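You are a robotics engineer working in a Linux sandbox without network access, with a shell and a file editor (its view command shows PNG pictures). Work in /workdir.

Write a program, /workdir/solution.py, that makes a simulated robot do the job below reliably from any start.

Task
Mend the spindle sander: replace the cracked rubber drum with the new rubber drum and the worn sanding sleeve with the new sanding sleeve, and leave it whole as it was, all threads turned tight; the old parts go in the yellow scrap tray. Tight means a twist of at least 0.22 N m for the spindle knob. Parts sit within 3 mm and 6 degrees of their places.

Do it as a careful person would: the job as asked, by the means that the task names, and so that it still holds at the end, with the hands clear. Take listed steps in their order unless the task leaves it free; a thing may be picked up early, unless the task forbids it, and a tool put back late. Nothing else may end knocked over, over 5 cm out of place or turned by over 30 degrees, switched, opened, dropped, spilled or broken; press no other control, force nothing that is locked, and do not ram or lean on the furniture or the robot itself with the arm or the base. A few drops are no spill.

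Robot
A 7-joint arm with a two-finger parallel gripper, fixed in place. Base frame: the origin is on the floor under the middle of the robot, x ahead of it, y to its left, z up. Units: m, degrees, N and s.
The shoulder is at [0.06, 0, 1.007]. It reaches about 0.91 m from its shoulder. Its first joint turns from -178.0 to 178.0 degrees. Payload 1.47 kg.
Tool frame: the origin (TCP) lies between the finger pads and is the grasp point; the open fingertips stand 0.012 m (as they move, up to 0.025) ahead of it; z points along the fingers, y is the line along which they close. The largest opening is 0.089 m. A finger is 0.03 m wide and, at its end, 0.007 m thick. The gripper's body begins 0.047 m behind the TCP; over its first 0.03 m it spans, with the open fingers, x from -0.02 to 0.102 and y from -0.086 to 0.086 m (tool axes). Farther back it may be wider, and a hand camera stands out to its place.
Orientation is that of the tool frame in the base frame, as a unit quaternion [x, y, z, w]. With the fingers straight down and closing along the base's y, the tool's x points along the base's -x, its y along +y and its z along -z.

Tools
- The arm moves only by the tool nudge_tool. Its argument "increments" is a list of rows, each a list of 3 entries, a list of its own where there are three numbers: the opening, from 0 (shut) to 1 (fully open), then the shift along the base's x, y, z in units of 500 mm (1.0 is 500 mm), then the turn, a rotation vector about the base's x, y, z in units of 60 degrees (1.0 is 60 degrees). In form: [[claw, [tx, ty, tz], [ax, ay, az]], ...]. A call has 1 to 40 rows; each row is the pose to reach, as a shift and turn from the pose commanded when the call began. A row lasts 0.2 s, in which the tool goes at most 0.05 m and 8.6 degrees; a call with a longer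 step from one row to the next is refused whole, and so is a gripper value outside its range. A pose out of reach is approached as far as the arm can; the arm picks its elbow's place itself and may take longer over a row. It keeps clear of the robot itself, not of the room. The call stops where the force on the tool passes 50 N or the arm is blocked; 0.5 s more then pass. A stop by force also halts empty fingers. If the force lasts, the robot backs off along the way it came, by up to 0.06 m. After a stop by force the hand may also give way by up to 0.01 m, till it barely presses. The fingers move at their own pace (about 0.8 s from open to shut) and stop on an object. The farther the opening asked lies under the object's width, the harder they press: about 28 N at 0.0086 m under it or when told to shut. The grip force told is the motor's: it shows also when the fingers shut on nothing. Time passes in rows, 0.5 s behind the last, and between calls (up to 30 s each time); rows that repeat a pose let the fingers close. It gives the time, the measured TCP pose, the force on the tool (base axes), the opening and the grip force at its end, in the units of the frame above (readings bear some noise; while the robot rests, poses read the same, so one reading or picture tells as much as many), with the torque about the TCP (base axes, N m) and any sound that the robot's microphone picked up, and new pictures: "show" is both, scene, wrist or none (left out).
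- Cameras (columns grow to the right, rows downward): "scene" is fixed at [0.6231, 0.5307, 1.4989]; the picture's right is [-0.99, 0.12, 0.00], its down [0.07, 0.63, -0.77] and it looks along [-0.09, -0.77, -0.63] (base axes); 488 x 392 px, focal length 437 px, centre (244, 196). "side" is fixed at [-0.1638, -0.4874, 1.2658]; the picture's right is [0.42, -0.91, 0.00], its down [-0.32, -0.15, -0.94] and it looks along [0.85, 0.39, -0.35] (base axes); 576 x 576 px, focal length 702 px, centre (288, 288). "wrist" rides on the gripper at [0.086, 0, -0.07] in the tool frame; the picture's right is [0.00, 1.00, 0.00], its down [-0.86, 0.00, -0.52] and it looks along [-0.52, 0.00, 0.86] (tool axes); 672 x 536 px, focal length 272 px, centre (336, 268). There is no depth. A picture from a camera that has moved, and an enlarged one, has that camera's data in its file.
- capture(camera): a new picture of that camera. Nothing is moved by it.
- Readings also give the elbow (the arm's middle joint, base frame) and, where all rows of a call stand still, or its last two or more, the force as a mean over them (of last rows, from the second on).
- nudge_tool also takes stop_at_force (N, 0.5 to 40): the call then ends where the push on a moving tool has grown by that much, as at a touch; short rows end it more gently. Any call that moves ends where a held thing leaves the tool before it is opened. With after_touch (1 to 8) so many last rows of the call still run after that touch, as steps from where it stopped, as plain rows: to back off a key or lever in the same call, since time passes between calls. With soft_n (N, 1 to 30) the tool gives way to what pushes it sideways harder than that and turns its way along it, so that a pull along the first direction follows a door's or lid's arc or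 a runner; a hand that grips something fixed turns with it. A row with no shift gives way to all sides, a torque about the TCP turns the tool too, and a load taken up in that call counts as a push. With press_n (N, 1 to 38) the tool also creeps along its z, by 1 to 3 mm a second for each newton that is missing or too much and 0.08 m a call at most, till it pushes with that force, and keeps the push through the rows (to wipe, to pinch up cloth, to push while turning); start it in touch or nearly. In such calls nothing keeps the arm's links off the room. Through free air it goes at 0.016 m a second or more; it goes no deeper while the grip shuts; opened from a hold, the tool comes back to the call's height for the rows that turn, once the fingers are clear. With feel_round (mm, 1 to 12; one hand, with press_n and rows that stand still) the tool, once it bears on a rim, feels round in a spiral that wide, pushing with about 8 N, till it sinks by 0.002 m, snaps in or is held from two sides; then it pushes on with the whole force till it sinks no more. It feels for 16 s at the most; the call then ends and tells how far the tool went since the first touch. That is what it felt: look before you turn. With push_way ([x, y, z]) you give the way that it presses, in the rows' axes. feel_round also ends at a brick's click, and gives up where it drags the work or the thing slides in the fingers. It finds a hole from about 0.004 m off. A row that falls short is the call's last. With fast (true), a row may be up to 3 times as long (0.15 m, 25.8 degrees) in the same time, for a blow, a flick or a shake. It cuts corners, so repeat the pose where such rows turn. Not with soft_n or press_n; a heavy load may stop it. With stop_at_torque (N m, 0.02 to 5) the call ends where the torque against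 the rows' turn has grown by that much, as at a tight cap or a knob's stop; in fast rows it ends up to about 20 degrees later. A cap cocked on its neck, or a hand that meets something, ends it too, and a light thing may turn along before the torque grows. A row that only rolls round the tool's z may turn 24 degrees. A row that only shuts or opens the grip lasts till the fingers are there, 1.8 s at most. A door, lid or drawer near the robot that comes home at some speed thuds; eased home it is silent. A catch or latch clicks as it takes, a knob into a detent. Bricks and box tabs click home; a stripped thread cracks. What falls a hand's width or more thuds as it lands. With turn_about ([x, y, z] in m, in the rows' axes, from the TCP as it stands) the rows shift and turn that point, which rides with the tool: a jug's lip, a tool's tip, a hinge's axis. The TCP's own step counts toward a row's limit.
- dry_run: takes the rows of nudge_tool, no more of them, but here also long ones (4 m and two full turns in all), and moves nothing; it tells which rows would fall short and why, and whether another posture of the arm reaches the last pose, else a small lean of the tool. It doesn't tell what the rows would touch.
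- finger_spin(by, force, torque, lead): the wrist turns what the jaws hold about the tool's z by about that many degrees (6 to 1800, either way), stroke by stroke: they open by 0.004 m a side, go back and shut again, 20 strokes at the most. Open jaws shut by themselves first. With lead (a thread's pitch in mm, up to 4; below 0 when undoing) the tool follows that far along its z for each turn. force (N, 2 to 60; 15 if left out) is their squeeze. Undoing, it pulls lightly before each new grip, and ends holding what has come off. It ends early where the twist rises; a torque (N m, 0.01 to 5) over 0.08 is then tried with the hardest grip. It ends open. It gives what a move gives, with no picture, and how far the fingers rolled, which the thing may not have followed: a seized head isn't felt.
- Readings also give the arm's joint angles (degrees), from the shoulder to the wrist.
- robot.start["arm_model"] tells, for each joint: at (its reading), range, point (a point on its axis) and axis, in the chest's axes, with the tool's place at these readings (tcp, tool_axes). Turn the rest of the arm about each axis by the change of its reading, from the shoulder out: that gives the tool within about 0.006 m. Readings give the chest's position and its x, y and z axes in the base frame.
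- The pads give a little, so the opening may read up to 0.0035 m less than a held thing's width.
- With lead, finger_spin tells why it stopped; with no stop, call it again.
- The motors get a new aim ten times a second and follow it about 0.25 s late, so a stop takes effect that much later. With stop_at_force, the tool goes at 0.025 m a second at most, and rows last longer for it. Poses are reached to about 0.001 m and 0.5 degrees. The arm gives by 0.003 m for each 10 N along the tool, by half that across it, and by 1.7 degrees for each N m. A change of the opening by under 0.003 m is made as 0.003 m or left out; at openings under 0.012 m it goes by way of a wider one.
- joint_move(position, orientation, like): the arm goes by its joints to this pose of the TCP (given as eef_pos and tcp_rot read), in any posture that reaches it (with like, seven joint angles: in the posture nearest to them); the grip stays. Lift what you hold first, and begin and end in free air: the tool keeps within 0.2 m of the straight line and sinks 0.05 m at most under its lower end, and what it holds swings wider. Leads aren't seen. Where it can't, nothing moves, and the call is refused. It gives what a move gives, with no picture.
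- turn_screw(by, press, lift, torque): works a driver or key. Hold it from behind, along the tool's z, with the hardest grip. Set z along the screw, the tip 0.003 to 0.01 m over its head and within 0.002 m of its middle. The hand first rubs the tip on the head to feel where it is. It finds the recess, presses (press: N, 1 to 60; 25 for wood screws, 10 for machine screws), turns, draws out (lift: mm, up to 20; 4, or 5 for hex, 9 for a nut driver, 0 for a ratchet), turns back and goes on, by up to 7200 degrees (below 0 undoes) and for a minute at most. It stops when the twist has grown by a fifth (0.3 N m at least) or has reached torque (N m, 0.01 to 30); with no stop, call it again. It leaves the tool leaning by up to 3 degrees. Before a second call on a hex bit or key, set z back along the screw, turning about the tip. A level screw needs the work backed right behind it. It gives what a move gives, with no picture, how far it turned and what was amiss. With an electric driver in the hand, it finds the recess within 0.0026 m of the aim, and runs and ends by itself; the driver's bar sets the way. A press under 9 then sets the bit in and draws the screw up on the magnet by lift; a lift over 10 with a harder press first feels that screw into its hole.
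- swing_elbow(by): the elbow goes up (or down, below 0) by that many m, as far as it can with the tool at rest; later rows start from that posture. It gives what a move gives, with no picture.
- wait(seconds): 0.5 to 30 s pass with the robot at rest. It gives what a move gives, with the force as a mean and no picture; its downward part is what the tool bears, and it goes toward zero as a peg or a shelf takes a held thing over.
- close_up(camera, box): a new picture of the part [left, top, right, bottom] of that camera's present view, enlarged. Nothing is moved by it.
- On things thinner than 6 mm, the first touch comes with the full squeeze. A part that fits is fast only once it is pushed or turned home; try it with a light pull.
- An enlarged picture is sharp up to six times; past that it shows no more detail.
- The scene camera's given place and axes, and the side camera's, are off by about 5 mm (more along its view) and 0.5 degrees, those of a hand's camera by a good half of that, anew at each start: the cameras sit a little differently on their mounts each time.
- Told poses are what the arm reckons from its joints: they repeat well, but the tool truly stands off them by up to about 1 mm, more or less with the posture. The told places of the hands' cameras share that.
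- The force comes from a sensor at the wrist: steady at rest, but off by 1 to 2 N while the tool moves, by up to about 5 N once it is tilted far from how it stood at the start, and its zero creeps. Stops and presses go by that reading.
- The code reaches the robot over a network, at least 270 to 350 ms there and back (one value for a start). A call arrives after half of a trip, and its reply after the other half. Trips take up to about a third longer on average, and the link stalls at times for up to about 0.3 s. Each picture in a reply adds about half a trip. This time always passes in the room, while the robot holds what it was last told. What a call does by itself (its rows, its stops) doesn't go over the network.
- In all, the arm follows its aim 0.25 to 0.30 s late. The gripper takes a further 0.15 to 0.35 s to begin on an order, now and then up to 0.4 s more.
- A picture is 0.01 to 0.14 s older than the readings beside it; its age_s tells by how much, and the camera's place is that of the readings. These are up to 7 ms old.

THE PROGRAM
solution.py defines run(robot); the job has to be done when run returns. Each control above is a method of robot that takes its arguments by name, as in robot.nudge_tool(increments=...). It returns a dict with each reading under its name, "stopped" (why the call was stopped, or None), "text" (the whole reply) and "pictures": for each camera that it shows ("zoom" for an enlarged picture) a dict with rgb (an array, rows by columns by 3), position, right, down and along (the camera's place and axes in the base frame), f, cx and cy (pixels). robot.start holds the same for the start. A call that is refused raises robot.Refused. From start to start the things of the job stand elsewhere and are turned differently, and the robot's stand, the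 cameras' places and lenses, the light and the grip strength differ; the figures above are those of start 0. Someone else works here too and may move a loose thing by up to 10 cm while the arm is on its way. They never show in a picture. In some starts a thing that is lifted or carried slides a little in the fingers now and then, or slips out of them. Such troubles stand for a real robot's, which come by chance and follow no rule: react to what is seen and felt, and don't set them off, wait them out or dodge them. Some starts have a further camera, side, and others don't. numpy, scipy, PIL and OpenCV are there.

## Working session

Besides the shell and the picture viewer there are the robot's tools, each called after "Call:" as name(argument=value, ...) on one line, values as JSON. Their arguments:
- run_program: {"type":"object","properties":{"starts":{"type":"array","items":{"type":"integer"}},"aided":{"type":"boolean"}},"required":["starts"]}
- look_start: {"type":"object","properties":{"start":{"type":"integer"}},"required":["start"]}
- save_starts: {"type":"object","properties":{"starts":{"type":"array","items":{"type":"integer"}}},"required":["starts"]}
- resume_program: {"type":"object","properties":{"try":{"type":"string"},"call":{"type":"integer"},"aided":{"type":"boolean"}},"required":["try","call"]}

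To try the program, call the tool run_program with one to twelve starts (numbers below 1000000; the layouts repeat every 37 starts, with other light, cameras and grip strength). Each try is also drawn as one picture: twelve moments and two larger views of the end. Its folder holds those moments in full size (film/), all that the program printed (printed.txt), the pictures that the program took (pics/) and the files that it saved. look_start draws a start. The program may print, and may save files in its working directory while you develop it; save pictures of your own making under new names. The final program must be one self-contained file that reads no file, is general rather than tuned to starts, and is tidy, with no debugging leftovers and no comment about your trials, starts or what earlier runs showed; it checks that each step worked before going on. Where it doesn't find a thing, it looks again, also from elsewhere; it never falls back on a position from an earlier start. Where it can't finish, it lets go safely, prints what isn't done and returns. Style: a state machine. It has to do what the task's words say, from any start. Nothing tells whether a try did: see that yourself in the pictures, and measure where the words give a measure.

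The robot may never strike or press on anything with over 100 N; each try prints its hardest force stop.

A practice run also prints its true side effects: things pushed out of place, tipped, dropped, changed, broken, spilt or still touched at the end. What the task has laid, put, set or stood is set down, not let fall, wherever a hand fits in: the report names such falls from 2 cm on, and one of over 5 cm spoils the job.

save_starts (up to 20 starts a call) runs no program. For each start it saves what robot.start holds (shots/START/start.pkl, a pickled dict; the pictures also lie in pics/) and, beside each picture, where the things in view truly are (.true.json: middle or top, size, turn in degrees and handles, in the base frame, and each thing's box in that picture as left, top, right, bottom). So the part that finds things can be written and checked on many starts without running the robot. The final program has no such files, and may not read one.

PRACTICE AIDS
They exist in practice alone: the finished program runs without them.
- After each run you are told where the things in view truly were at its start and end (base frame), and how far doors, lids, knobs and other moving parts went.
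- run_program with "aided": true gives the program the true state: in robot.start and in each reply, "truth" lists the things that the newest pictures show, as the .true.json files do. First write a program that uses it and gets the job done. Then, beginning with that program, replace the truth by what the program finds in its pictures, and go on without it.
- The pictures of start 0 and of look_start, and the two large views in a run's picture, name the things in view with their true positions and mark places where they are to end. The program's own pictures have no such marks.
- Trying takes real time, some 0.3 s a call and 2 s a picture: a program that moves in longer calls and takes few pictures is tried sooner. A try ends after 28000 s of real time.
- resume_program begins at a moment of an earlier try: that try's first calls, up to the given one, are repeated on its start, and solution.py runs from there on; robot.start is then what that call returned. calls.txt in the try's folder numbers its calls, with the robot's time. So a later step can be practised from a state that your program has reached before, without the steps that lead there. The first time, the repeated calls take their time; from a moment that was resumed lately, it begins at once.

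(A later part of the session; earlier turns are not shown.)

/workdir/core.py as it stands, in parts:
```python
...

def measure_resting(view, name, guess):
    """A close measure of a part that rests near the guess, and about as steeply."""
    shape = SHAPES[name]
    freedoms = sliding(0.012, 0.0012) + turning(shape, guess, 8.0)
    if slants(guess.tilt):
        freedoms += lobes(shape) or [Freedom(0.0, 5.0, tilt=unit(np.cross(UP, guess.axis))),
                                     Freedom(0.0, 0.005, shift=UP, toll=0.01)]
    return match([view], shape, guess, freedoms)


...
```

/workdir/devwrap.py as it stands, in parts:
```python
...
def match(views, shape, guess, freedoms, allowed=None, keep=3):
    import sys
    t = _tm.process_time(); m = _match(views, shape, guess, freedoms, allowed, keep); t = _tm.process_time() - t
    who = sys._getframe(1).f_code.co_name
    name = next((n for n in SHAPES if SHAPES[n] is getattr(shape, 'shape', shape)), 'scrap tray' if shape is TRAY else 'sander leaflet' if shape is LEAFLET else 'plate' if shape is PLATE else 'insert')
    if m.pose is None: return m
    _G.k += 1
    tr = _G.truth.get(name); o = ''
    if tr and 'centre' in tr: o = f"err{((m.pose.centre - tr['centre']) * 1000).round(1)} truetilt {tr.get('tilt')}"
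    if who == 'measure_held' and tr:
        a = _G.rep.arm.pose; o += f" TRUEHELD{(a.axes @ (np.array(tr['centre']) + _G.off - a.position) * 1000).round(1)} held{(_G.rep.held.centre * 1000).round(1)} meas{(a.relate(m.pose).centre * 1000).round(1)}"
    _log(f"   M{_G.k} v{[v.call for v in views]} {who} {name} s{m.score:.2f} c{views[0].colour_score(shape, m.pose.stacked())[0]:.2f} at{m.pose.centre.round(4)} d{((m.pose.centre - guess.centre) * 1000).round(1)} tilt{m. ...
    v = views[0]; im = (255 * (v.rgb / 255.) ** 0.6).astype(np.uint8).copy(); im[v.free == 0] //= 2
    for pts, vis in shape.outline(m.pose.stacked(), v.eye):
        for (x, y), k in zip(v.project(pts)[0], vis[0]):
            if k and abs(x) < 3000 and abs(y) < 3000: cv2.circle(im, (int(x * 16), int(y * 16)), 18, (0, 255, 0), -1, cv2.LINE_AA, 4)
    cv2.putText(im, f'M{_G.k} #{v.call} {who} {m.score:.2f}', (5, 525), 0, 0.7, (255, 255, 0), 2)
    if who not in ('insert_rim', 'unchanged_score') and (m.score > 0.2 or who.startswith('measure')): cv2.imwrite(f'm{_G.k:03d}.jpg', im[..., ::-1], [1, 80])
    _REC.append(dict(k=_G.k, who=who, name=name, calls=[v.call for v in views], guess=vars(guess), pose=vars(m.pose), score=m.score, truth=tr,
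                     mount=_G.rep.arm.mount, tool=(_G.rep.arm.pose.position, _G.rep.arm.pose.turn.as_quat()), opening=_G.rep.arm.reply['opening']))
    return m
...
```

View /workdir/v/a.jpg

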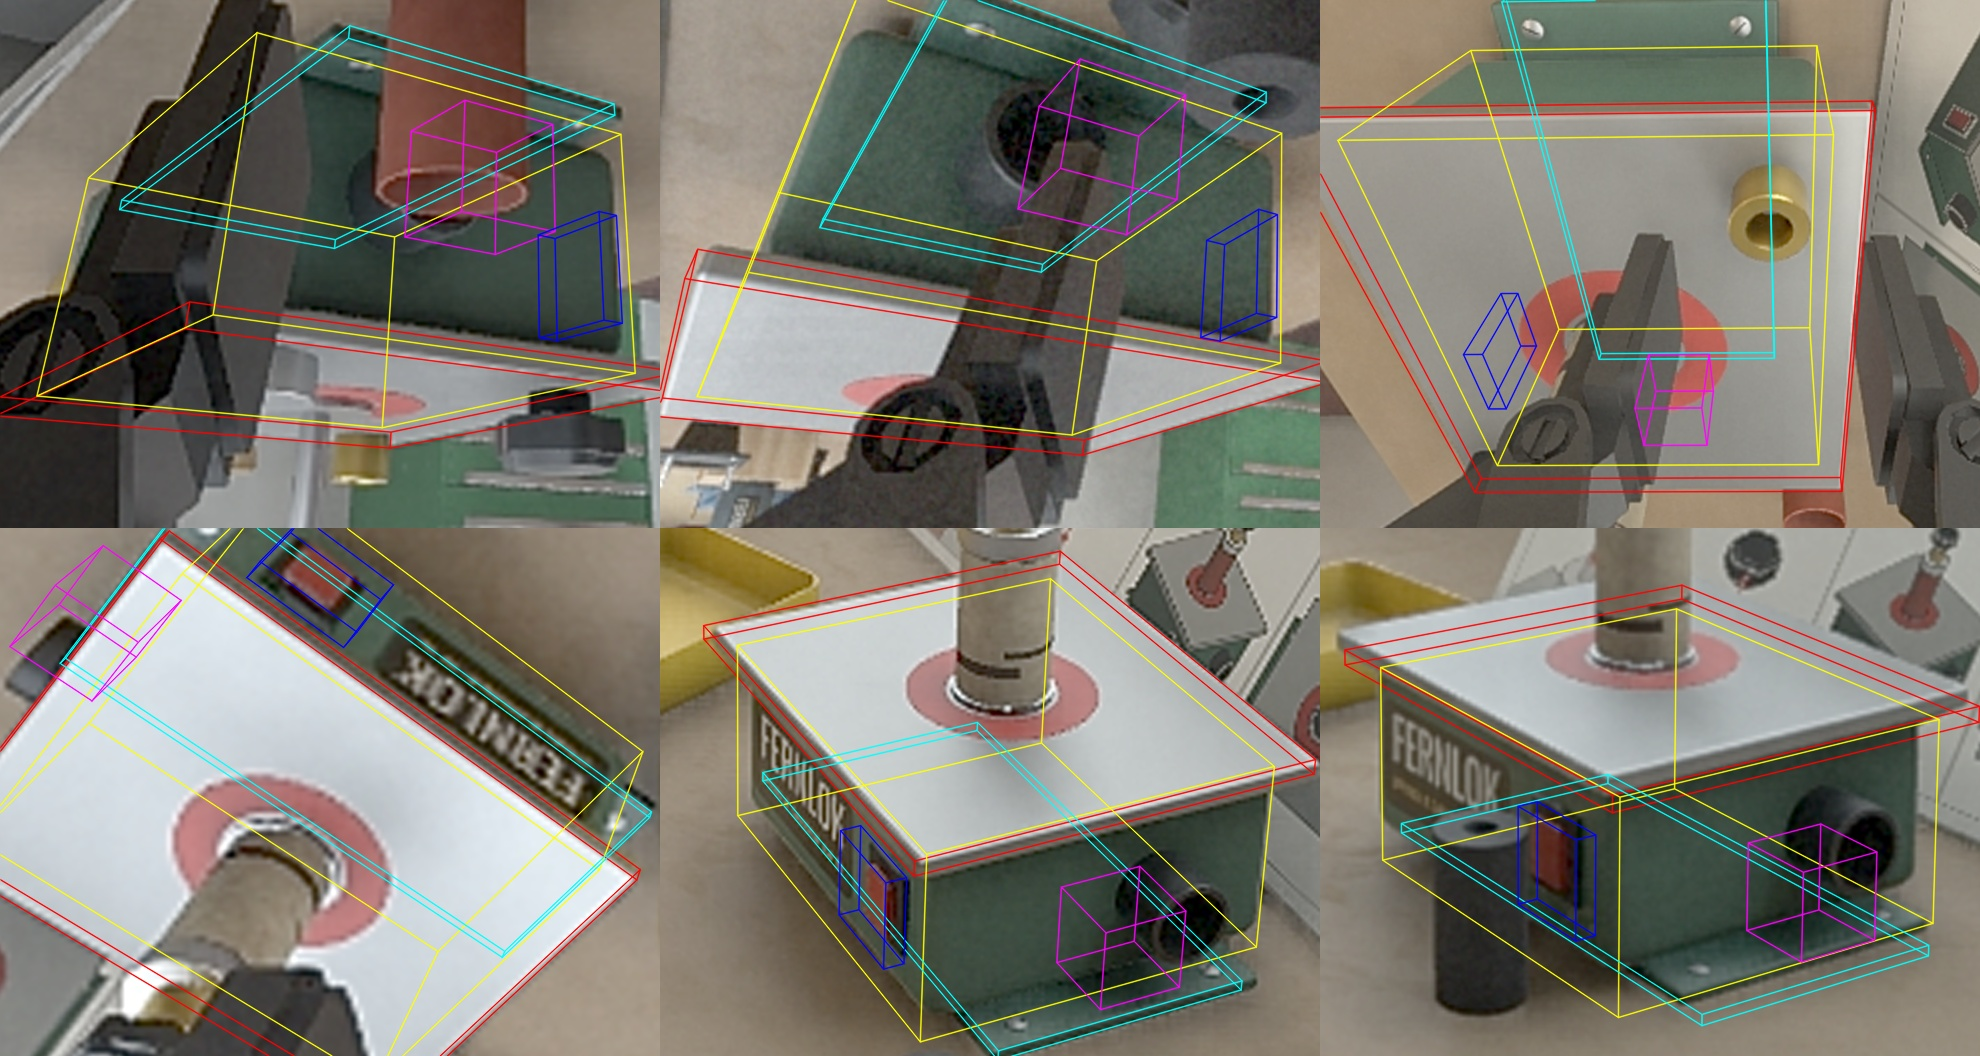

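```bash
cd /workdir && grep -c dry_run runs/021_start*/log.txt; grep -n "INJECT drop spindle knob" -A1200 runs/021_start5/log.txt | grep -v "find_tray\|dry_run\|close_up\|capture" | awk '!/ M[0-9]+ / || /s0\.[2-9][3-9]|s0\.[3-9]/' | sed 's/ j\[[^]]*\]//; s/truetilt/tt/; s/measure_//' | cut -c1-200 | head -60; grep -h "dry_run would" runs/021_start*/log.txt | sed 's/[0-9.]\+ m/X m/; s/[0-9.]\+ degrees/X/; s/#[0-9]*//; s/rows\? [0-9, to]*//g' | cut -c1-110 | sort | uniq -c | sort -rn | head
```

```text
runs/021_start2/log.txt:0
runs/021_start27/log.txt:0
runs/021_start3/log.txt:0
runs/021_start34/log.txt:187
runs/021_start4/log.txt:262
runs/021_start5/log.txt:2087
runs/021_start6/log.txt:10
runs/021_start7/log.txt:764
84:   INJECT drop spindle knob row 1
85-#47 266.6 nudge_ 5  p[0.473, -0.2676, 0.8883] h57 l0.1 F[0.6, 0.1, -0.3] Tz0.0 op0.058 g0.1  ['heard: thud']
86-PRINT PLACE, spindle knob: it slipped out of the fingers
87-== RECOVER spindle knob t=266.6 next call 48
88-#48 268.2 nudge_ 1  p[0.473, -0.2675, 0.8884] h57 l0.1 F[0.0, -0.1, -0.3] Tz0.0 op0.0547 g0.0  
89-#49 269.2 nudge_ 1  p[0.4734, -0.2678, 0.8927] h57 l0.1 F[0.0, -0.3, -0.3] Tz0.0 op0.0547 g0.1  
90-== SEARCH spindle knob t=269.2 next call 50
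91-#50 270.9 nudge_ 4  p[0.4731, -0.2675, 1.0241] h57 l0.1 F[0.4, -0.3, -0.3] Tz0.01 op0.0547 g0.1  
92-#51 272.1 nudge_ 2  p[0.4515, -0.3012, 1.0239] h57 l0.1 F[0.8, 0.1, -0.2] Tz0.01 op0.0547 g0.1  
94-   SIGHT v52 spindle knob [(0.41, [0.423, -0.407, 0.751], 0), (0.36, [0.46, -0.357, 0.751], 0), (0.17, [0.476, -0.325, 0.835], 0), (0.16, [0.332, -0.156, 0.751], 0)] true ([0.459, -0.356, 0.754], 3
99-   M26 v[53] resting spindle knob s0.40 c1.00 at[ 0.4373 -0.3938  0.759 ] d[12.9  9.5  0. ] tilt90.0 dt17.3 spin-17 err[-21.7 -37.8   5. ] tt 39 0.7s
103-   M29 v[54] resting spindle knob s0.37 c1.00 at[ 0.459  -0.3558  0.7546] d[-1.6 -0.3  0. ] tilt39.0 dt7.3 spin-16 err[-0.   0.2  0.6] tt 39 2.5s
106-   M31 v[55] resting spindle knob s0.23 c1.00 at[ 0.4603 -0.3581  0.7511] d[-8.  -2.1  0. ] tilt0.0 dt0.0 spin-12 err[ 1.3 -2.1 -2.9] tt 39 0.2s
108-   M33 v[55] resting spindle knob s0.37 c1.00 at[ 0.4589 -0.3559  0.7546] d[-9.6 -1.2  0. ] tilt39.0 dt6.6 spin37 err[-0.1  0.1  0.6] tt 39 2.3s
114-   M38 v[56] resting spindle knob s0.37 c1.00 at[ 0.3295 -0.1445  0.759 ] d[-5.9 13.6  0. ] tilt90.0 dt64.3 spin64 err[-129.5  211.5    5. ] tt 39 0.7s
115-#57 293.9 nudge_ 20  p[0.4859, -0.2477, 1.0244] h-87 l0.1 F[0.4, 0.1, 0.0] Tz0.0 op0.0547 g0.1  
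116-#58 295.7 nudge_ 5  p[0.4947, -0.2335, 1.024] h-123 l0.1 F[0.4, -0.1, -0.2] Tz0.01 op0.0547 g0.0  
119-   SIGHT v59 spindle knob [(0.4, [0.46, -0.357, 0.751], 0)] true ([0.459, -0.356, 0.754], 39) 0.5s
123-   M42 v[60] resting spindle knob s0.39 c1.00 at[ 0.459  -0.3568  0.7546] d[-1.4 -0.2  0. ] tilt39.0 dt4.7 spin-14 err[ 0.  -0.8  0.6] tt 39 2.5s
124-   M43 v[60] resting spindle knob s0.23 c1.00 at[ 0.452  -0.3622  0.759 ] d[-8.2 -6.2  0. ] tilt90.0 dt169.9 spin-170 err[-7.  -6.2  5. ] tt 39 0.7s
125-#61 306.1 nudge_ 20  p[0.4634, -0.2161, 1.024] h23 l0.3 F[0.6, -0.4, -0.1] Tz0.0 op0.0547 g0.1  
126-#62 308.1 nudge_ 6  p[0.4534, -0.2117, 1.0242] h67 l0.3 F[0.6, 0.0, 0.1] Tz0.0 op0.0547 g0.1  
129-   SIGHT v63 spindle knob [(0.27, [0.459, -0.357, 0.751], 0), (0.18, [0.664, -0.27, 0.835], 0), (0.16, [0.394, -0.088, 0.751], 0), (0.16, [0.36, -0.095, 0.751], 0)] true ([0.459, -0.356, 0.754], 3
135-   M49 v[64] resting spindle knob s0.27 c1.00 at[ 0.4693 -0.2956  0.8386] d[3.2 4.  0. ] tilt39.0 dt15.2 spin-69 err[10.3 60.4 84.6] tt 39 2.3s
136-   M50 v[64] resting spindle knob s0.28 c1.00 at[ 0.4564 -0.3104  0.843 ] d[-10.1 -13.6   0. ] tilt90.0 dt171.2 spin171 err[-2.6 45.6 89. ] tt 39 0.6s
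139-   M52 v[65] resting spindle knob s0.24 c0.56 at[ 0.6724 -0.2657  0.843 ] d[13.7  0.4  0. ] tilt90.0 dt51.8 spin52 err[213.4  90.3  89. ] tt 39 0.4s
150-#68 329.2 nudge_ 20  p[0.4795, -0.1526, 1.0239] h-77 l0.1 F[0.4, -0.2, -0.1] Tz0.01 op0.0547 g0.0  
151-#69 331.0 nudge_ 5  p[0.4858, -0.138, 1.0241] h-113 l0.1 F[0.3, -0.1, -0.2] Tz0.01 op0.0547 g0.0  
154-   SIGHT v70 spindle knob [(0.21, [0.599, -0.345, 0.835], 0), (0.17, [0.303, -0.179, 0.751], 0), (0.17, [0.292, -0.154, 0.751], 0)] true ([0.459, -0.356, 0.754], 39) 0.6s
160-   M65 v[72] resting spindle knob s0.25 c1.00 at[ 0.2932 -0.1774  0.759 ] d[-13.5   2.7   0. ] tilt90.0 dt104.9 spin-105 err[-165.8  178.6    5. ] tt 39 0.7s
165-   M69 v[73] resting spindle knob s0.37 c1.00 at[ 0.2947 -0.1467  0.759 ] d[-0.8  8.8  0. ] tilt90.0 dt62.8 spin63 err[-164.3  209.3    5. ] tt 39 0.7s
166-== PICK spindle knob t=331.0 next call 74
232-   PLAN grip cost5.19 at[ 0.437 -0.394  0.759] tilt90 roll-30 lean36 1.4s
233-#139 364.4 nudge_ 13  p[0.4268, -0.3906, 1.0248] h-17 l0.2 F[0.9, -0.3, 0.1] Tz0.01 op0.0547 g0.0  
234-#140 366.4 nudge_ 5  p[0.4259, -0.39, 0.8655] h-17 l0.3 F[0.5, -0.2, 0.0] Tz0.01 op0.0547 g0.1  
237-   M70 v[142] resting spindle knob s0.35 c1.00 at[ 0.4254 -0.3938  0.759 ] d[-11.9  -0.    0. ] tilt90.0 dt82.7 spin-100 err[-33.6 -37.8   5. ] tt 39 0.7s
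370-   PLAN grip cost0.79 at[ 0.425 -0.394  0.759] tilt90 roll52 lean-24 2.4s
371-#275 411.6 nudge_ 15  p[0.4236, -0.4026, 0.8654] h-100 l23.7 F[0.8, 0.4, 0.3] Tz0.06 op0.0547 g0.0  
372-#276 412.8 nudge_ 1  p[0.4233, -0.4027, 0.8455] h-100 l24.2 F[0.5, 0.3, 0.2] Tz0.05 op0.0547 g0.0  
375-   M71 v[278] resting spindle knob s0.42 c0.89 at[ 0.4185 -0.3791  0.759 ] d[-6.8 14.7  0. ] tilt90.0 dt95.8 spin-4 err[-40.5 -23.1   5. ] tt 39 0.7s
575-   PLAN grip cost5.04 at[ 0.419 -0.379  0.759] tilt90 roll137 lean-12 3.1s
576-#478 477.8 nudge_ 15  p[0.4108, -0.3786, 0.845] h176 l12.1 F[0.0, 0.4, 0.1] Tz-0.01 op0.0547 g0.1  
579-   M72 v[480] resting spindle knob s0.32 c0.95 at[ 0.4328 -0.3778  0.759 ] d[14.3  1.3  0. ] tilt90.0 dt96.0 spin92 err[-26.2 -21.8   5. ] tt 39 0.6s
713-   PLAN grip cost4.99 at[ 0.433 -0.378  0.759] tilt90 roll-138 lean20 2.2s
714-#614 524.0 nudge_ 20  p[0.4224, -0.3824, 0.8457] h-50 l11.2 F[0.0, 0.3, 0.5] Tz0.0 op0.0547 g0.1  
715-#615 528.8 nudge_ 20  p[0.4325, -0.3865, 0.8449] h85 l19.5 F[0.1, 0.4, 0.9] Tz0.01 op0.0547 g0.0  
716-#616 529.8 nudge_ 1  p[0.4338, -0.3867, 0.8452] h92 l20.0 F[0.0, 0.3, 0.5] Tz0.01 op0.0547 g0.0  
719-   M73 v[618] resting spindle knob s0.25 c1.00 at[ 0.4449 -0.3842  0.759 ] d[12.1 -6.3  0. ] tilt90.0 dt99.2 spin191 err[-14.1 -28.2   5. ] tt 39 0.7s
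720-PRINT PICK, spindle knob: it is not where it was thought to be
721-== RECOVER spindle knob t=529.8 next call 619
722-#619 532.5 nudge_ 1  p[0.4337, -0.3867, 0.8451] h92 l20.0 F[-0.1, 0.2, 0.6] Tz0.01 op0.0547 g0.2  
723-#620 533.5 nudge_ 1  p[0.4335, -0.3863, 0.8523] h92 l20.0 F[0.1, 0.3, 0.6] Tz0.02 op0.0547 g0.1  
724-== SEARCH spindle knob t=533.5 next call 621
725-#621 535.4 nudge_ 5  p[0.4336, -0.3857, 1.0243] h92 l20.0 F[0.2, 0.0, 0.1] Tz0.02 op0.0547 g0.1  
726-#622 538.0 nudge_ 9  p[0.4046, -0.4064, 1.024] h45 l0.1 F[0.1, 0.3, 0.4] Tz0.01 op0.0547 g0.0  
728-   SIGHT v623 spindle knob [(0.42, [0.46, -0.356, 0.751], 0), (0.15, [0.321, -0.177, 0.751], 0)] true ([0.459, -0.356, 0.754], 39) 0.6s
730-   M74 v[624] resting spindle knob s0.25 c1.00 at[ 0.4593 -0.3565  0.7511] d[-0.3 -0.2  0. ] tilt0.0 dt0.0 spin46 err[ 0.3 -0.5 -2.9] tt 39 0.3s
732-   M76 v[624] resting spindle knob s0.40 c1.00 at[ 0.4584 -0.3563  0.7546] d[-1.2 -0.1  0. ] tilt39.0 dt5.5 spin37 err[-0.6 -0.3  0.6] tt 39 2.7s
738-   M81 v[625] resting spindle knob s0.39 c1.00 at[ 0.3089 -0.1794  0.759 ] d[-15.    1.6   0. ] tilt90.0 dt134.8 spin-135 err[-150.1  176.6    5. ] tt 39 0.7s
739-#626 552.5 nudge_ 20  p[0.45, -0.3609, 1.0242] h-99 l0.1 F[0.6, 0.3, 0.3] Tz0.01 op0.0547 g0.1  
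    285  dry_run would fall short: (: joint 7 at its end (1 is at the shoulder); short by X m and X; another posture o
    165  dry_run would fall short: (: joint 2, 7 at its end (1 is at the shoulder); short by X m and X; another postur
     68  dry_run would fall short: (: joint 5 at its end (1 is at the shoulder); short by X m and X; another posture o
      2  dry_run would fall short: (: the arm is stretched; short by X m and X; another posture of the arm reaches the
```

```bash
cd /workdir && ls && wc -l src/* && cat build.sh && cat src/00_head.py src/10_shapes.py
```

```text
base.py
build.sh
core.py
ddata.py
dev.py
devwrap.py
lg.sh
mkresume.py
mont.py
old
pics
runs
shots
solution.py
src
start0
t_body.py
t_body2.py
t_c2.py
t_cal.py
t_col.py
t_dim.py
t_drop.py
t_false.py
t_fit.py
t_fit2.py
t_hand.py
t_held.py
t_knob.py
t_leaf.py
t_other.py
t_p2.py
t_p3.py
t_plan.py
t_plan2.py
t_rect.py
t_ring.py
t_slides.py
t_sq.py
t_sur.py
tab.py
tab2.py
v
x_drop.py
x_knob.py
  101 src/00_head.py
  209 src/10_shapes.py
  211 src/20_vision.py
  253 src/30_arm.py
  336 src/40_bench.py
  126 src/45_find.py
  482 src/50_repair.py
 1718 total
#!/bin/bash
cd /workdir; cat src/*.py > solution.py
[ "$1" = dev ] && cat devwrap.py >> solution.py
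python3 -c "import ast;ast.parse(open('solution.py').read())"; wc -l solution.py
"""Mends the spindle sander: strips the spindle, scraps the old drum and sleeve, fits the new ones.

Lengths are in metres, angles in degrees, forces in newtons; places are in the robot's base frame.
"""

from dataclasses import dataclass, field, replace
from enum import Enum, auto
from functools import lru_cache

import cv2
import numpy as np
from scipy.optimize import least_squares
from scipy.spatial.transform import Rotation as Rot


class Setback(Exception):
    """A step did not go as meant; the state machine decides how to go on."""


# ---------------------------------------------------------------------------
# Geometry
# ---------------------------------------------------------------------------

EAST, NORTH, UP = np.eye(3)


def wrap(degrees):
    return (degrees + 180.0) % 360.0 - 180.0


def unit(v):
    return v / np.maximum(np.linalg.norm(v, axis=-1, keepdims=True), 1e-12)


def level(degrees):
    """The level unit vector(s) with this heading."""
    a = np.radians(degrees)
    return np.stack([np.cos(a), np.sin(a), np.zeros_like(a)], axis=-1)


def tilted(degrees, heading=0.0):
    """The unit vector that is tilted by this angle from the vertical towards the heading."""
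    return np.cos(np.radians(degrees)) * UP + np.sin(np.radians(degrees)) * level(heading)


def heading_of(v):
    return np.degrees(np.arctan2(v[..., 1], v[..., 0]))


def angle_between(a, b):
    return float(np.degrees(np.arctan2(np.linalg.norm(np.cross(a, b)), np.dot(a, b))))


def turn_between(a, b):
    """The shortest rotation that takes direction a to direction b."""
    return Rot.from_rotvec(unit(np.cross(a, b) + 1e-9 * EAST) * angle_between(a, b), degrees=True)


def level_gap(a, b):
    return np.hypot(a[..., 0] - b[..., 0], a[..., 1] - b[..., 1])


def at_height(point, z):
    return np.array([point[0], point[1], z])


def grid(*axes):
    return np.stack(np.meshgrid(*axes, indexing="ij"), axis=-1).reshape(-1, len(axes))


def span(half, step):
    n = int(round(half / step))
    return np.arange(-n, n + 1) * step


@dataclass
class Pose:
    """Where a thing is: its middle, its own axis and its turn about that axis.

    The matcher stacks many poses along a first array axis."""
    centre: np.ndarray
    axis: np.ndarray = field(default_factory=UP.copy)
    spin: float = 0.0

    @property
    def tilt(self):
        return angle_between(self.axis, UP)

    @property
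    def stands(self):
        """On one of its faces, either way up."""
        return not 10.0 < self.tilt < 170.0

    def offset(self, along, across, up=0.0):
        return self.centre + along * level(self.spin) + across * level(self.spin + 90.0) + up * UP

    def stacked(self):
        return Pose(self.centre[None], self.axis[None], np.array([self.spin]))

    def __getitem__(self, index):
        return Pose(self.centre[index], self.axis[index], self.spin[index])


# ---------------------------------------------------------------------------
# What the things look like
# ---------------------------------------------------------------------------

# Each colour is a test on brightness, log(red / green) and log(green / blue).
COLOURS = {
    "insert red": lambda lum, rg, gb: (rg > 0.2) & (gb < 0.16) & (gb < 0.4 * rg) & (lum > 40),
    "abrasive red": lambda lum, rg, gb: (rg > 0.42) & (gb > 0.08),
    "black": lambda lum, rg, gb: (abs(rg) < 0.22) & (abs(gb) < 0.2) & (rg + gb < 0.24) & (lum < 85),
    "rubber black": lambda lum, rg, gb: (abs(rg) < 0.22) & (abs(gb) < 0.2) & (rg + gb < 0.24) & (lum < 55),
    "grey": lambda lum, rg, gb: (abs(rg) < 0.19) & (gb > -0.2) & (gb < 0.36) & (lum > 24) & (lum < 120),
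    "steel": lambda lum, rg, gb: (abs(rg) < 0.2) & (abs(gb) < 0.2) & (rg + gb < 0.24) & (lum > 60),
    "paper": lambda lum, rg, gb: (abs(rg) < 0.2) & (abs(gb) < 0.22) & (rg + gb < 0.3) & (lum > 60),
    "tan": lambda lum, rg, gb: (rg > -0.02) & (rg < 0.33) & (gb > 0.08) & (gb < 0.5),
    "yellow": lambda lum, rg, gb: (rg > -0.05) & (rg < 0.5) & (gb > 0.42),
}


@dataclass
class Round:
    """A turned part: a tube with chamfered ends, or a knob with six lobes.

    Its side runs between the heights `rims`; `rings` (radius, height) are the edges on its faces. It can
    come to rest at the `tilts`. It is gripped `squeeze` under its width, with the fingertips `grip_height`
    short of its far end. On the spindle its foot sits `seat` over the sander's plate."""
    radius: float
    height: float
    bore: float
    colour: str
    seat: float
    squeeze: float = 0.012
    grip_height: float = 0.003
    tilts: tuple = (0.0, 90.0)
    soft: bool = False
    lobe: float = 0.0
    rims: tuple = None
    rings: tuple = None

    ANGLES = np.linspace(-np.pi, np.pi, 48, endpoint=False)
    CHAMFER = 0.0005

    def __post_init__(self):
        self.width = 2 * self.radius
        ends = np.array([-1.0, 1.0]) * self.height / 2
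        self.rims = self.rims or tuple(ends - np.sign(ends) * self.CHAMFER)
        self.rings = self.rings or tuple(grid([self.radius - self.CHAMFER, self.bore], ends))

    def _frame(self, poses, eye):
        to_eye = eye - poses.centre
        rise = np.sum(to_eye * poses.axis, axis=1, keepdims=True)
        out = to_eye - rise * poses.axis
        near = unit(out)
        facing = np.arccos(np.minimum(self.radius / np.linalg.norm(out, axis=1, keepdims=True), 1.0))
        return rise, near, np.cross(poses.axis, near), facing

    @staticmethod
    def _points(poses, near, side, radius, angle, height):
        return (poses.centre[:, None] + (radius * np.cos(angle))[..., None] * near[:, None]
                + (radius * np.sin(angle))[..., None] * side[:, None]
                + np.asarray(height)[..., None] * poses.axis[:, None])

    def outline(self, poses, eye):
        """The edges seen from the eye, as (points, weights) for each curve."""
        rise, near, side, facing = self._frame(poses, eye)
        distance = np.linalg.norm(eye - poses.centre, axis=1, keepdims=True)
        peak = level(poses.spin)
        phase = np.arctan2(np.sum(peak * side, axis=1), np.sum(peak * near, axis=1))[:, None]
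        waves = self.lobe * np.cos(6 * (self.ANGLES - phase))

        def openness(height):
            """0 for a face that is turned away or seen edge on, 1 for one in full view."""
            return np.clip(3.0 * np.sign(height) * (rise - height) / distance, 0.0, 1.0)

        curves = [(self._points(poses, near, side, self.radius + waves, self.ANGLES, height),
                   np.maximum(openness(height), abs(self.ANGLES) < facing)) for height in self.rims]
        for radius, height in self.rings:
            if openness(height).any():
                radius, angles = (radius + waves, self.ANGLES) if radius > 0.01 else (radius, self.ANGLES[::2])
                curves.append((self._points(poses, near, side, radius, angles, height),
                               openness(height) * np.full(len(angles), 0.7)))
        if not self.lobe:
            heights = np.linspace(*self.rims, 2 + int(8 * self.height / self.radius))[1:-1]
            length = np.clip(1.5 * np.sqrt(np.maximum(1.0 - (rise / distance) ** 2, 0.0)) - 0.2, 0.0, 1.0)
            for sign in (-1, 1):
                curves.append((self._points(poses, near, side, self.radius, sign * facing, heights),
                               length * np.clip(2.0 * facing - 0.4, 0.0, 1.0) * np.ones(len(heights))))
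        return curves

    def patches(self, poses, eye):
        """Points of the surface that faces the eye, with the colour due there."""
        rise, near, side, facing = self._frame(poses, eye)
        if self.height > 0.03:
            share, height = grid(np.linspace(-0.7, 0.7, 4), np.linspace(*self.rims, 7)[1:-1]).T
            points = self._points(poses, near, side, 0.9 * self.radius, share * facing, height)
        else:
            points = self._points(poses, near, side, 0.35 * self.bore + 0.65 * self.radius, self.ANGLES[::3],
                                  0.6 * np.where(rise > 0, self.rims[1], self.rims[0]))
        return [(points, self.colour)]

    def surface(self, pose):
        """Points spread over the part, for tests of clearance."""
        turn = turn_between(UP, pose.axis)
        rim = np.vstack([np.zeros(3), self.radius * level(np.arange(0.0, 360.0, 30.0))])
        return pose.centre + turn.apply(np.vstack([rim + z * self.height * UP for z in (-0.5, 0.0, 0.5)]))

    def underside(self, axis):
        """How far the part reaches below its middle."""
        profile = [(self.radius, height) for height in self.rims] + list(self.rings)
        reaches = [radius * np.hypot(axis[0], axis[1]) - height * axis[2] for radius, height in profile]
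        return max(reaches + [abs(axis[2]) * self.height / 2])

    def span(self, held):
        """How wide the part is between the fingers, which hold it by its side or by its ends."""
        return self.height if by_ends(held) else self.width


def by_ends(held):
    return abs(held.axis[1]) > 0.7


@dataclass
class Squeezed:
    """A soft part, flattened by a share of its width along the way that the fingers close."""
    shape: Round
    closing: np.ndarray
    share: float
    lobe = 0.0

    def outline(self, poses, eye):
        flatten = self.share * np.outer(self.closing, self.closing)
        return [(points - (points - poses.centre[:, None]) @ flatten, weights)
                for points, weights in self.shape.outline(poses, eye)]

    def patches(self, poses, eye):
        return self.shape.patches(poses, eye)


@dataclass
class Panel:
    """A rectangle with rounded-off corners, level or raised about its length by `slope` degrees."""
    length: float
    width: float
    colour: str
    corner: float = 0.0
    slope: float = 0.0

    def _points(self, poses, along, across):
        a = np.radians(self.slope)
        second = level(poses.spin + 90.0) * np.cos(a) + UP * np.sin(a)
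        return (poses.centre[:, None] + along[:, None] * level(poses.spin)[:, None]
                + across[:, None] * second[:, None])

    def outline(self, poses, eye):
        run, fixed = np.linspace(-1, 1, 20), np.ones(20)
        x, y = self.length / 2, self.width / 2
        sides = [(run * (x - self.corner), fixed * y * s) for s in (-1, 1)]
        sides += [(fixed * x * s, run * (y - self.corner)) for s in (-1, 1)]
        return [(self._points(poses, *side), np.ones((len(poses.centre), 20))) for side in sides]

    def patches(self, poses, eye):
        along, across = grid(span(0.42, 0.21) * self.length, span(0.42, 0.21) * self.width).T
        return [(self._points(poses, along, across), self.colour)]


@dataclass
class Insert:
    """The red ring that is let into the sander's plate round the spindle."""
    radius: float

    CIRCLE = level(np.arange(0.0, 360.0, 5.0))

    def outline(self, poses, eye):
        points = poses.centre[:, None] + self.radius * self.CIRCLE
        return [(points, np.ones(points.shape[:2]))]

    def patches(self, poses, eye):
        centre, circle = poses.centre[:, None], self.CIRCLE[::4]
        return [(centre + 0.82 * self.radius * circle, "insert red"),
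                (centre + np.vstack([0.045 * circle, 0.07 * circle]), "steel")]


INSERT = Insert(0.0359)
PLATE = Panel(0.18, 0.16, "steel", corner=0.004)
TRAY = Panel(0.108, 0.148, "yellow", corner=0.012)
LEAFLET = Panel(0.42, 0.304, "paper", slope=60.0)

DRUM = Round(0.0158, 0.0598, 0.0063, "rubber black", 0.003, 0.006, 0.038, (0.0, 90.0, 67.0, 42.0), soft=True)
SLEEVE = Round(0.0178, 0.059, 0.01655, "abrasive red", 0.003, 0.006, 0.038, DRUM.tilts, soft=True)
SHAPES = {
    "spindle knob": Round(0.0189, 0.022, 0.0, "black", 0.090, tilts=(0.0, 180.0, 39.0, 90.0), lobe=0.001,
                          rims=(-0.003, 0.0077), rings=((0.0161, 0.0099), (0.0094, -0.011), (0.0043, -0.011))),
    "spindle spacer": Round(0.01095, 0.016, 0.0063, "yellow", 0.074),
    "top flange": Round(0.0189, 0.011, 0.0063, "steel", 0.063),
    "worn sanding sleeve": replace(SLEEVE, colour="tan"),
    "cracked rubber drum": replace(DRUM, colour="grey", squeeze=0.010, soft=False),
    "new rubber drum": DRUM,
    "new sanding sleeve": SLEEVE,
}
KNOB, SPACER, FLANGE, OLD_SLEEVE, OLD_DRUM, NEW_DRUM, NEW_SLEEVE = SHAPES

USUAL_PLATE_HEIGHT = 0.824  # a first guess only: the survey measures it
SANDER_HEIGHT = 0.084       # from the bench to the plate
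SHAFT_RADIUS = 0.006
STUD_TOP = 0.103            # over the plate
THREAD_RUN = 0.007          # how far the knob travels on its thread
THREAD_PITCH_MM = 1.25
TRAY_FLOOR, TRAY_RIM = 0.004, 0.030
```

```bash
cd /workdir && cat src/20_vision.py
```

```text
# ---------------------------------------------------------------------------
# Pictures, and matching shapes to them
# ---------------------------------------------------------------------------

class View:
    """A picture with its camera. `mount` corrects the told camera by a shift and a turn in its own axes."""

    def __init__(self, picture, mount=np.zeros(6)):
        told = np.column_stack([picture["right"], picture["down"], picture["along"]])
        self.told_axes = Rot.from_matrix(told).as_matrix()
        self.told_eye = np.array(picture["position"], float)
        self.rgb = np.asarray(picture["rgb"])
        self.f = float(picture["f"])
        self.middle = np.array([picture["cx"], picture["cy"]]) - 0.5
        self.free = np.ones(self.rgb.shape[:2], np.uint8)
        self._maps = {}
        self.remount(mount)

    def remount(self, mount):
        self.eye = self.told_eye + self.told_axes @ mount[:3]
        self.axes = self.told_axes @ Rot.from_rotvec(mount[3:]).as_matrix()

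    def project(self, points):
        q = (points - self.eye) @ self.axes
        return q[..., :2] / np.maximum(q[..., 2:], 0.005) * self.f + self.middle

    def on_plane(self, pixels, z):
        """Where the rays through these pixels meet the level plane at height z."""
        rays = np.column_stack([(pixels - self.middle) / self.f, np.ones(len(pixels))]) @ self.axes.T
        return self.eye + rays * ((z - self.eye[2]) / np.minimum(rays[:, 2:], -1e-3))

    def pixel_size(self, point):
        return max(float(np.linalg.norm(point - self.eye)), 0.02) / self.f

    def hide(self, corners):
        """Leaves out of account the part of the picture that a convex body covers."""
        pixels = np.clip(self.project(corners), -5000, 5000).astype(np.int32)
        cv2.fillConvexPoly(self.free, cv2.convexHull(pixels), 0)

    @staticmethod
    def sample(image, pixels):
        pixels = pixels.astype(np.float32)
        return cv2.remap(image, pixels[..., 0], pixels[..., 1], cv2.INTER_LINEAR)

    def colour(self, name):
        if name not in self._maps:
            rgb = cv2.GaussianBlur(self.rgb.astype(np.float32), (0, 0), 0.8) + 4.0
            r, g, b = cv2.split(np.log(rgb))
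            self._maps[name] = (COLOURS[name](rgb.mean(axis=2), r - g, g - b) * self.free).astype(np.float32)
        return self._maps[name]

    def edges(self, blur):
        """The edge field as (cos, sin) of twice the normal's angle; near 1 long on any sharp edge."""
        if 0 not in self._maps:
            image = cv2.GaussianBlur(np.log(self.rgb.astype(np.float32) + 20.0), (0, 0), 1.0)
            dx, dy = cv2.Sobel(image, -1, 1, 0), cv2.Sobel(image, -1, 0, 1)
            xx, yy, xy = (dx * dx).sum(axis=2), (dy * dy).sum(axis=2), (dx * dy).sum(axis=2)
            peak = cv2.dilate(xx + yy, np.ones((5, 5), np.uint8)) + 6.0 * np.median(xx + yy) + 0.004
            shading = cv2.blur(cv2.morphologyEx(xx + yy, cv2.MORPH_OPEN, np.ones((9, 9), np.uint8)), (3, 3))
            gain = self.free * np.clip(1.0 - shading / (xx + yy + 1e-6), 0.0, 1.0) / peak
            self._maps[0] = np.dstack([xx - yy, 2 * xy]) * gain[..., None].astype(np.float32)
        if blur not in self._maps:
            self._maps[blur] = cv2.GaussianBlur(self._maps[0], (0, 0), blur) * np.float32(np.hypot(1, blur))
        return self._maps[blur]

    def _mean(self, values, pixels, weights):
        """The weighted mean over the points that are not hidden; at least 60 % of them have to count."""
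        shown = (self.sample(self.free, pixels) * weights).sum(axis=1)
        return (values * weights).sum(axis=1) / np.maximum(shown, 0.6 * weights.sum(axis=1))

    def edge_score(self, shape, poses, blur):
        curves = [(self.project(points), weights) for points, weights in shape.outline(poses, self.eye)]
        tx, ty = np.moveaxis(unit(np.hstack([np.gradient(pixels, axis=1) for pixels, _ in curves])), -1, 0)
        pixels, weights = (np.hstack(each) for each in zip(*curves))
        found = self.sample(self.edges(blur), pixels)
        along = found[..., 0] * (ty * ty - tx * tx) - found[..., 1] * 2 * tx * ty
        return self._mean(np.maximum(along, -0.2), pixels, weights)

    def colour_score(self, shape, poses):
        patches = [(self.project(points), name) for points, name in shape.patches(poses, self.eye)]
        return np.prod([self._mean(self.sample(self.colour(name), pixels), pixels, np.ones(pixels.shape[:2]))
                        for pixels, name in patches], axis=0)

    def misses(self, shape, pose):
        """Whether the place of a part is in full view and lacks its colour."""
        (points, _), = shape.patches(pose.stacked(), self.eye)
        return self.sample(self.free, self.project(points)).mean() > 0.8 and self.colour_score(shape, pose.stacked())[0] < 0.5


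@dataclass
class Freedom:
    """One way in which a pose may differ from a guess: by a shift, a tilt of its axis, a spin about that
    axis, or a veer of the axis about the vertical.

    It is tried out to `reach` either way, step by step; each step from the guess costs `toll`."""
    reach: float
    step: float
    shift: np.ndarray = field(default_factory=lambda: np.zeros(3))
    tilt: np.ndarray = field(default_factory=lambda: np.zeros(3))
    spin: float = 0.0
    veer: float = 0.0
    toll: float = 0.0


def sliding(reach, step, toll=0.0):
    return [Freedom(reach, step, shift=way, toll=toll) for way in (EAST, NORTH)]


def spinning(reach, step):
    return [Freedom(reach, step, spin=1.0)]


@dataclass
class Match:
    pose: Pose = None
    score: float = 0.0

    def __lt__(self, other):
        return self.score < other.score


def matches(views, shape, guess, freedoms, allowed=None, keep=3):
    """The few poses near the guess in which the shape agrees best with the pictures.

    The poses on the grid of the freedoms are sifted by colour and by blurred edges; the best few are
    refined on ever sharper edges. Rows of parameters count in steps."""
    moves = np.array([np.r_[f.shift, f.tilt, f.spin, f.veer] * f.step for f in freedoms])
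    tolls = np.array([f.toll for f in freedoms])
    reaches = np.array([f.reach / f.step for f in freedoms])

    def place(rows):
        change = rows @ moves
        turns = Rot.from_rotvec(change[:, 7:] * UP, degrees=True) * Rot.from_rotvec(change[:, 3:6], degrees=True)
        return Pose(guess.centre + change[:, :3], turns.apply(guess.axis), guess.spin + change[:, 6] + change[:, 7])

    def colour(rows):
        poses = place(rows)
        return np.mean([view.colour_score(shape, poses) for view in views], axis=0)

    def rate(rows, blur):
        poses = place(rows)
        return np.mean([view.edge_score(shape, poses, blur) * (0.5 + 0.5 * view.colour_score(shape, poses))
                        for view in views], axis=0) - abs(rows) @ tolls

    def in_chunks(function, rows, *more):
        return np.concatenate([function(rows[i:i + 2000], *more) for i in range(0, len(rows), 2000)])

    seeds = grid(*[span(reach, 1.0) for reach in reaches])
    shares = in_chunks(colour, seeds)
    seeds = seeds[shares > max(0.12, 0.4 * shares.max())]
    if allowed and len(seeds):
        seeds = seeds[in_chunks(lambda rows: allowed(place(rows)), seeds)]
    if not len(seeds):
        return []

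    pixels = freedoms[0].step / views[0].pixel_size(guess.centre)
    blurs = [b for b in (8, 4, 2, 1) if b <= max(1.0, 0.8 * pixels)] + [0.5, 0.5]
    scores = in_chunks(rate, seeds, blurs[0])
    random, size, found = np.random.default_rng(0), len(freedoms), []
    while len(found) < keep and scores.max() > -np.inf:
        row, spread = seeds[np.argmax(scores)], np.eye(size)
        scores[np.all(abs(seeds - row) <= 2.5, axis=1)] = -np.inf
        for blur in np.repeat(blurs, 3):
            rows = np.vstack([row, random.multivariate_normal(row, spread, 40 * size)])
            rows = np.clip(rows, -reaches - 2.5, reaches + 2.5)
            rated = rate(rows, blur)
            elite = rows[np.argsort(-rated)[:5 * size]]
            spread = 0.25 * spread + 0.9 * (elite - row).T @ (elite - row) / len(elite)
            row = elite[0]
        found.append(Match(place(row[None])[0], float(rated.max())))
    return found


def match(views, shape, guess, freedoms, allowed=None, keep=3):
    return max(matches(views, shape, guess, freedoms, allowed, keep), default=Match())


def insert_rim(view, centre):
    """Pixels on the outer edge of the red insert, to a fraction of a pixel."""
    found = match([view], INSERT, Pose(centre), sliding(0.012, 0.001) + [Freedom(0.006, 0.003, shift=UP)], keep=1)
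    if found.score < 0.2:
        return np.zeros((0, 2))
    rim = view.project(found.pose.centre + INSERT.radius * level(np.arange(0.0, 360.0, 2.0)))
    outward = unit(rim - view.project(found.pose.centre))
    offsets = span(4.0, 0.25)
    green = cv2.GaussianBlur(view.rgb[..., 1].astype(np.float32), (0, 0), 1.0)
    across = view.sample(green, rim[:, None] + offsets[:, None] * outward[:, None])
    rise = np.maximum(np.gradient(across, axis=1), 1e-3) ** 3
    inside = view.sample(view.colour("insert red"), (rim - 7 * outward)[None])[0]
    outside = view.sample(view.colour("steel"), (rim + 7 * outward)[None])[0]
    return (rim + outward * (rise @ offsets / rise.sum(axis=1))[:, None])[inside * outside > 0.5]


def calibrate(views, centre):
    """The wrist camera's mount and the insert's middle that agree best with all views of the insert."""
    rims = [insert_rim(view, centre) for view in views]
    if sum(len(rim) > 40 for rim in rims) < 4:
        raise Setback("the sander's insert is not seen clearly")

    def misfit(x):
        """The mount's departure from the told one, and the rim's in mm with stray pixels damped."""
        gaps = [x[3:6] / 0.003, x[6:] / np.radians(0.3)]
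        for view, rim in zip(views, rims):
            view.remount(x[3:])
            gaps.append(0.2 * np.arcsinh((level_gap(view.on_plane(rim, x[2]), x[:3]) - INSERT.radius) / 0.0002))
        return np.concatenate(gaps)

    best = least_squares(misfit, np.r_[centre, np.zeros(6)], x_scale=0.001).x
    return best[3:], best[:3]
```

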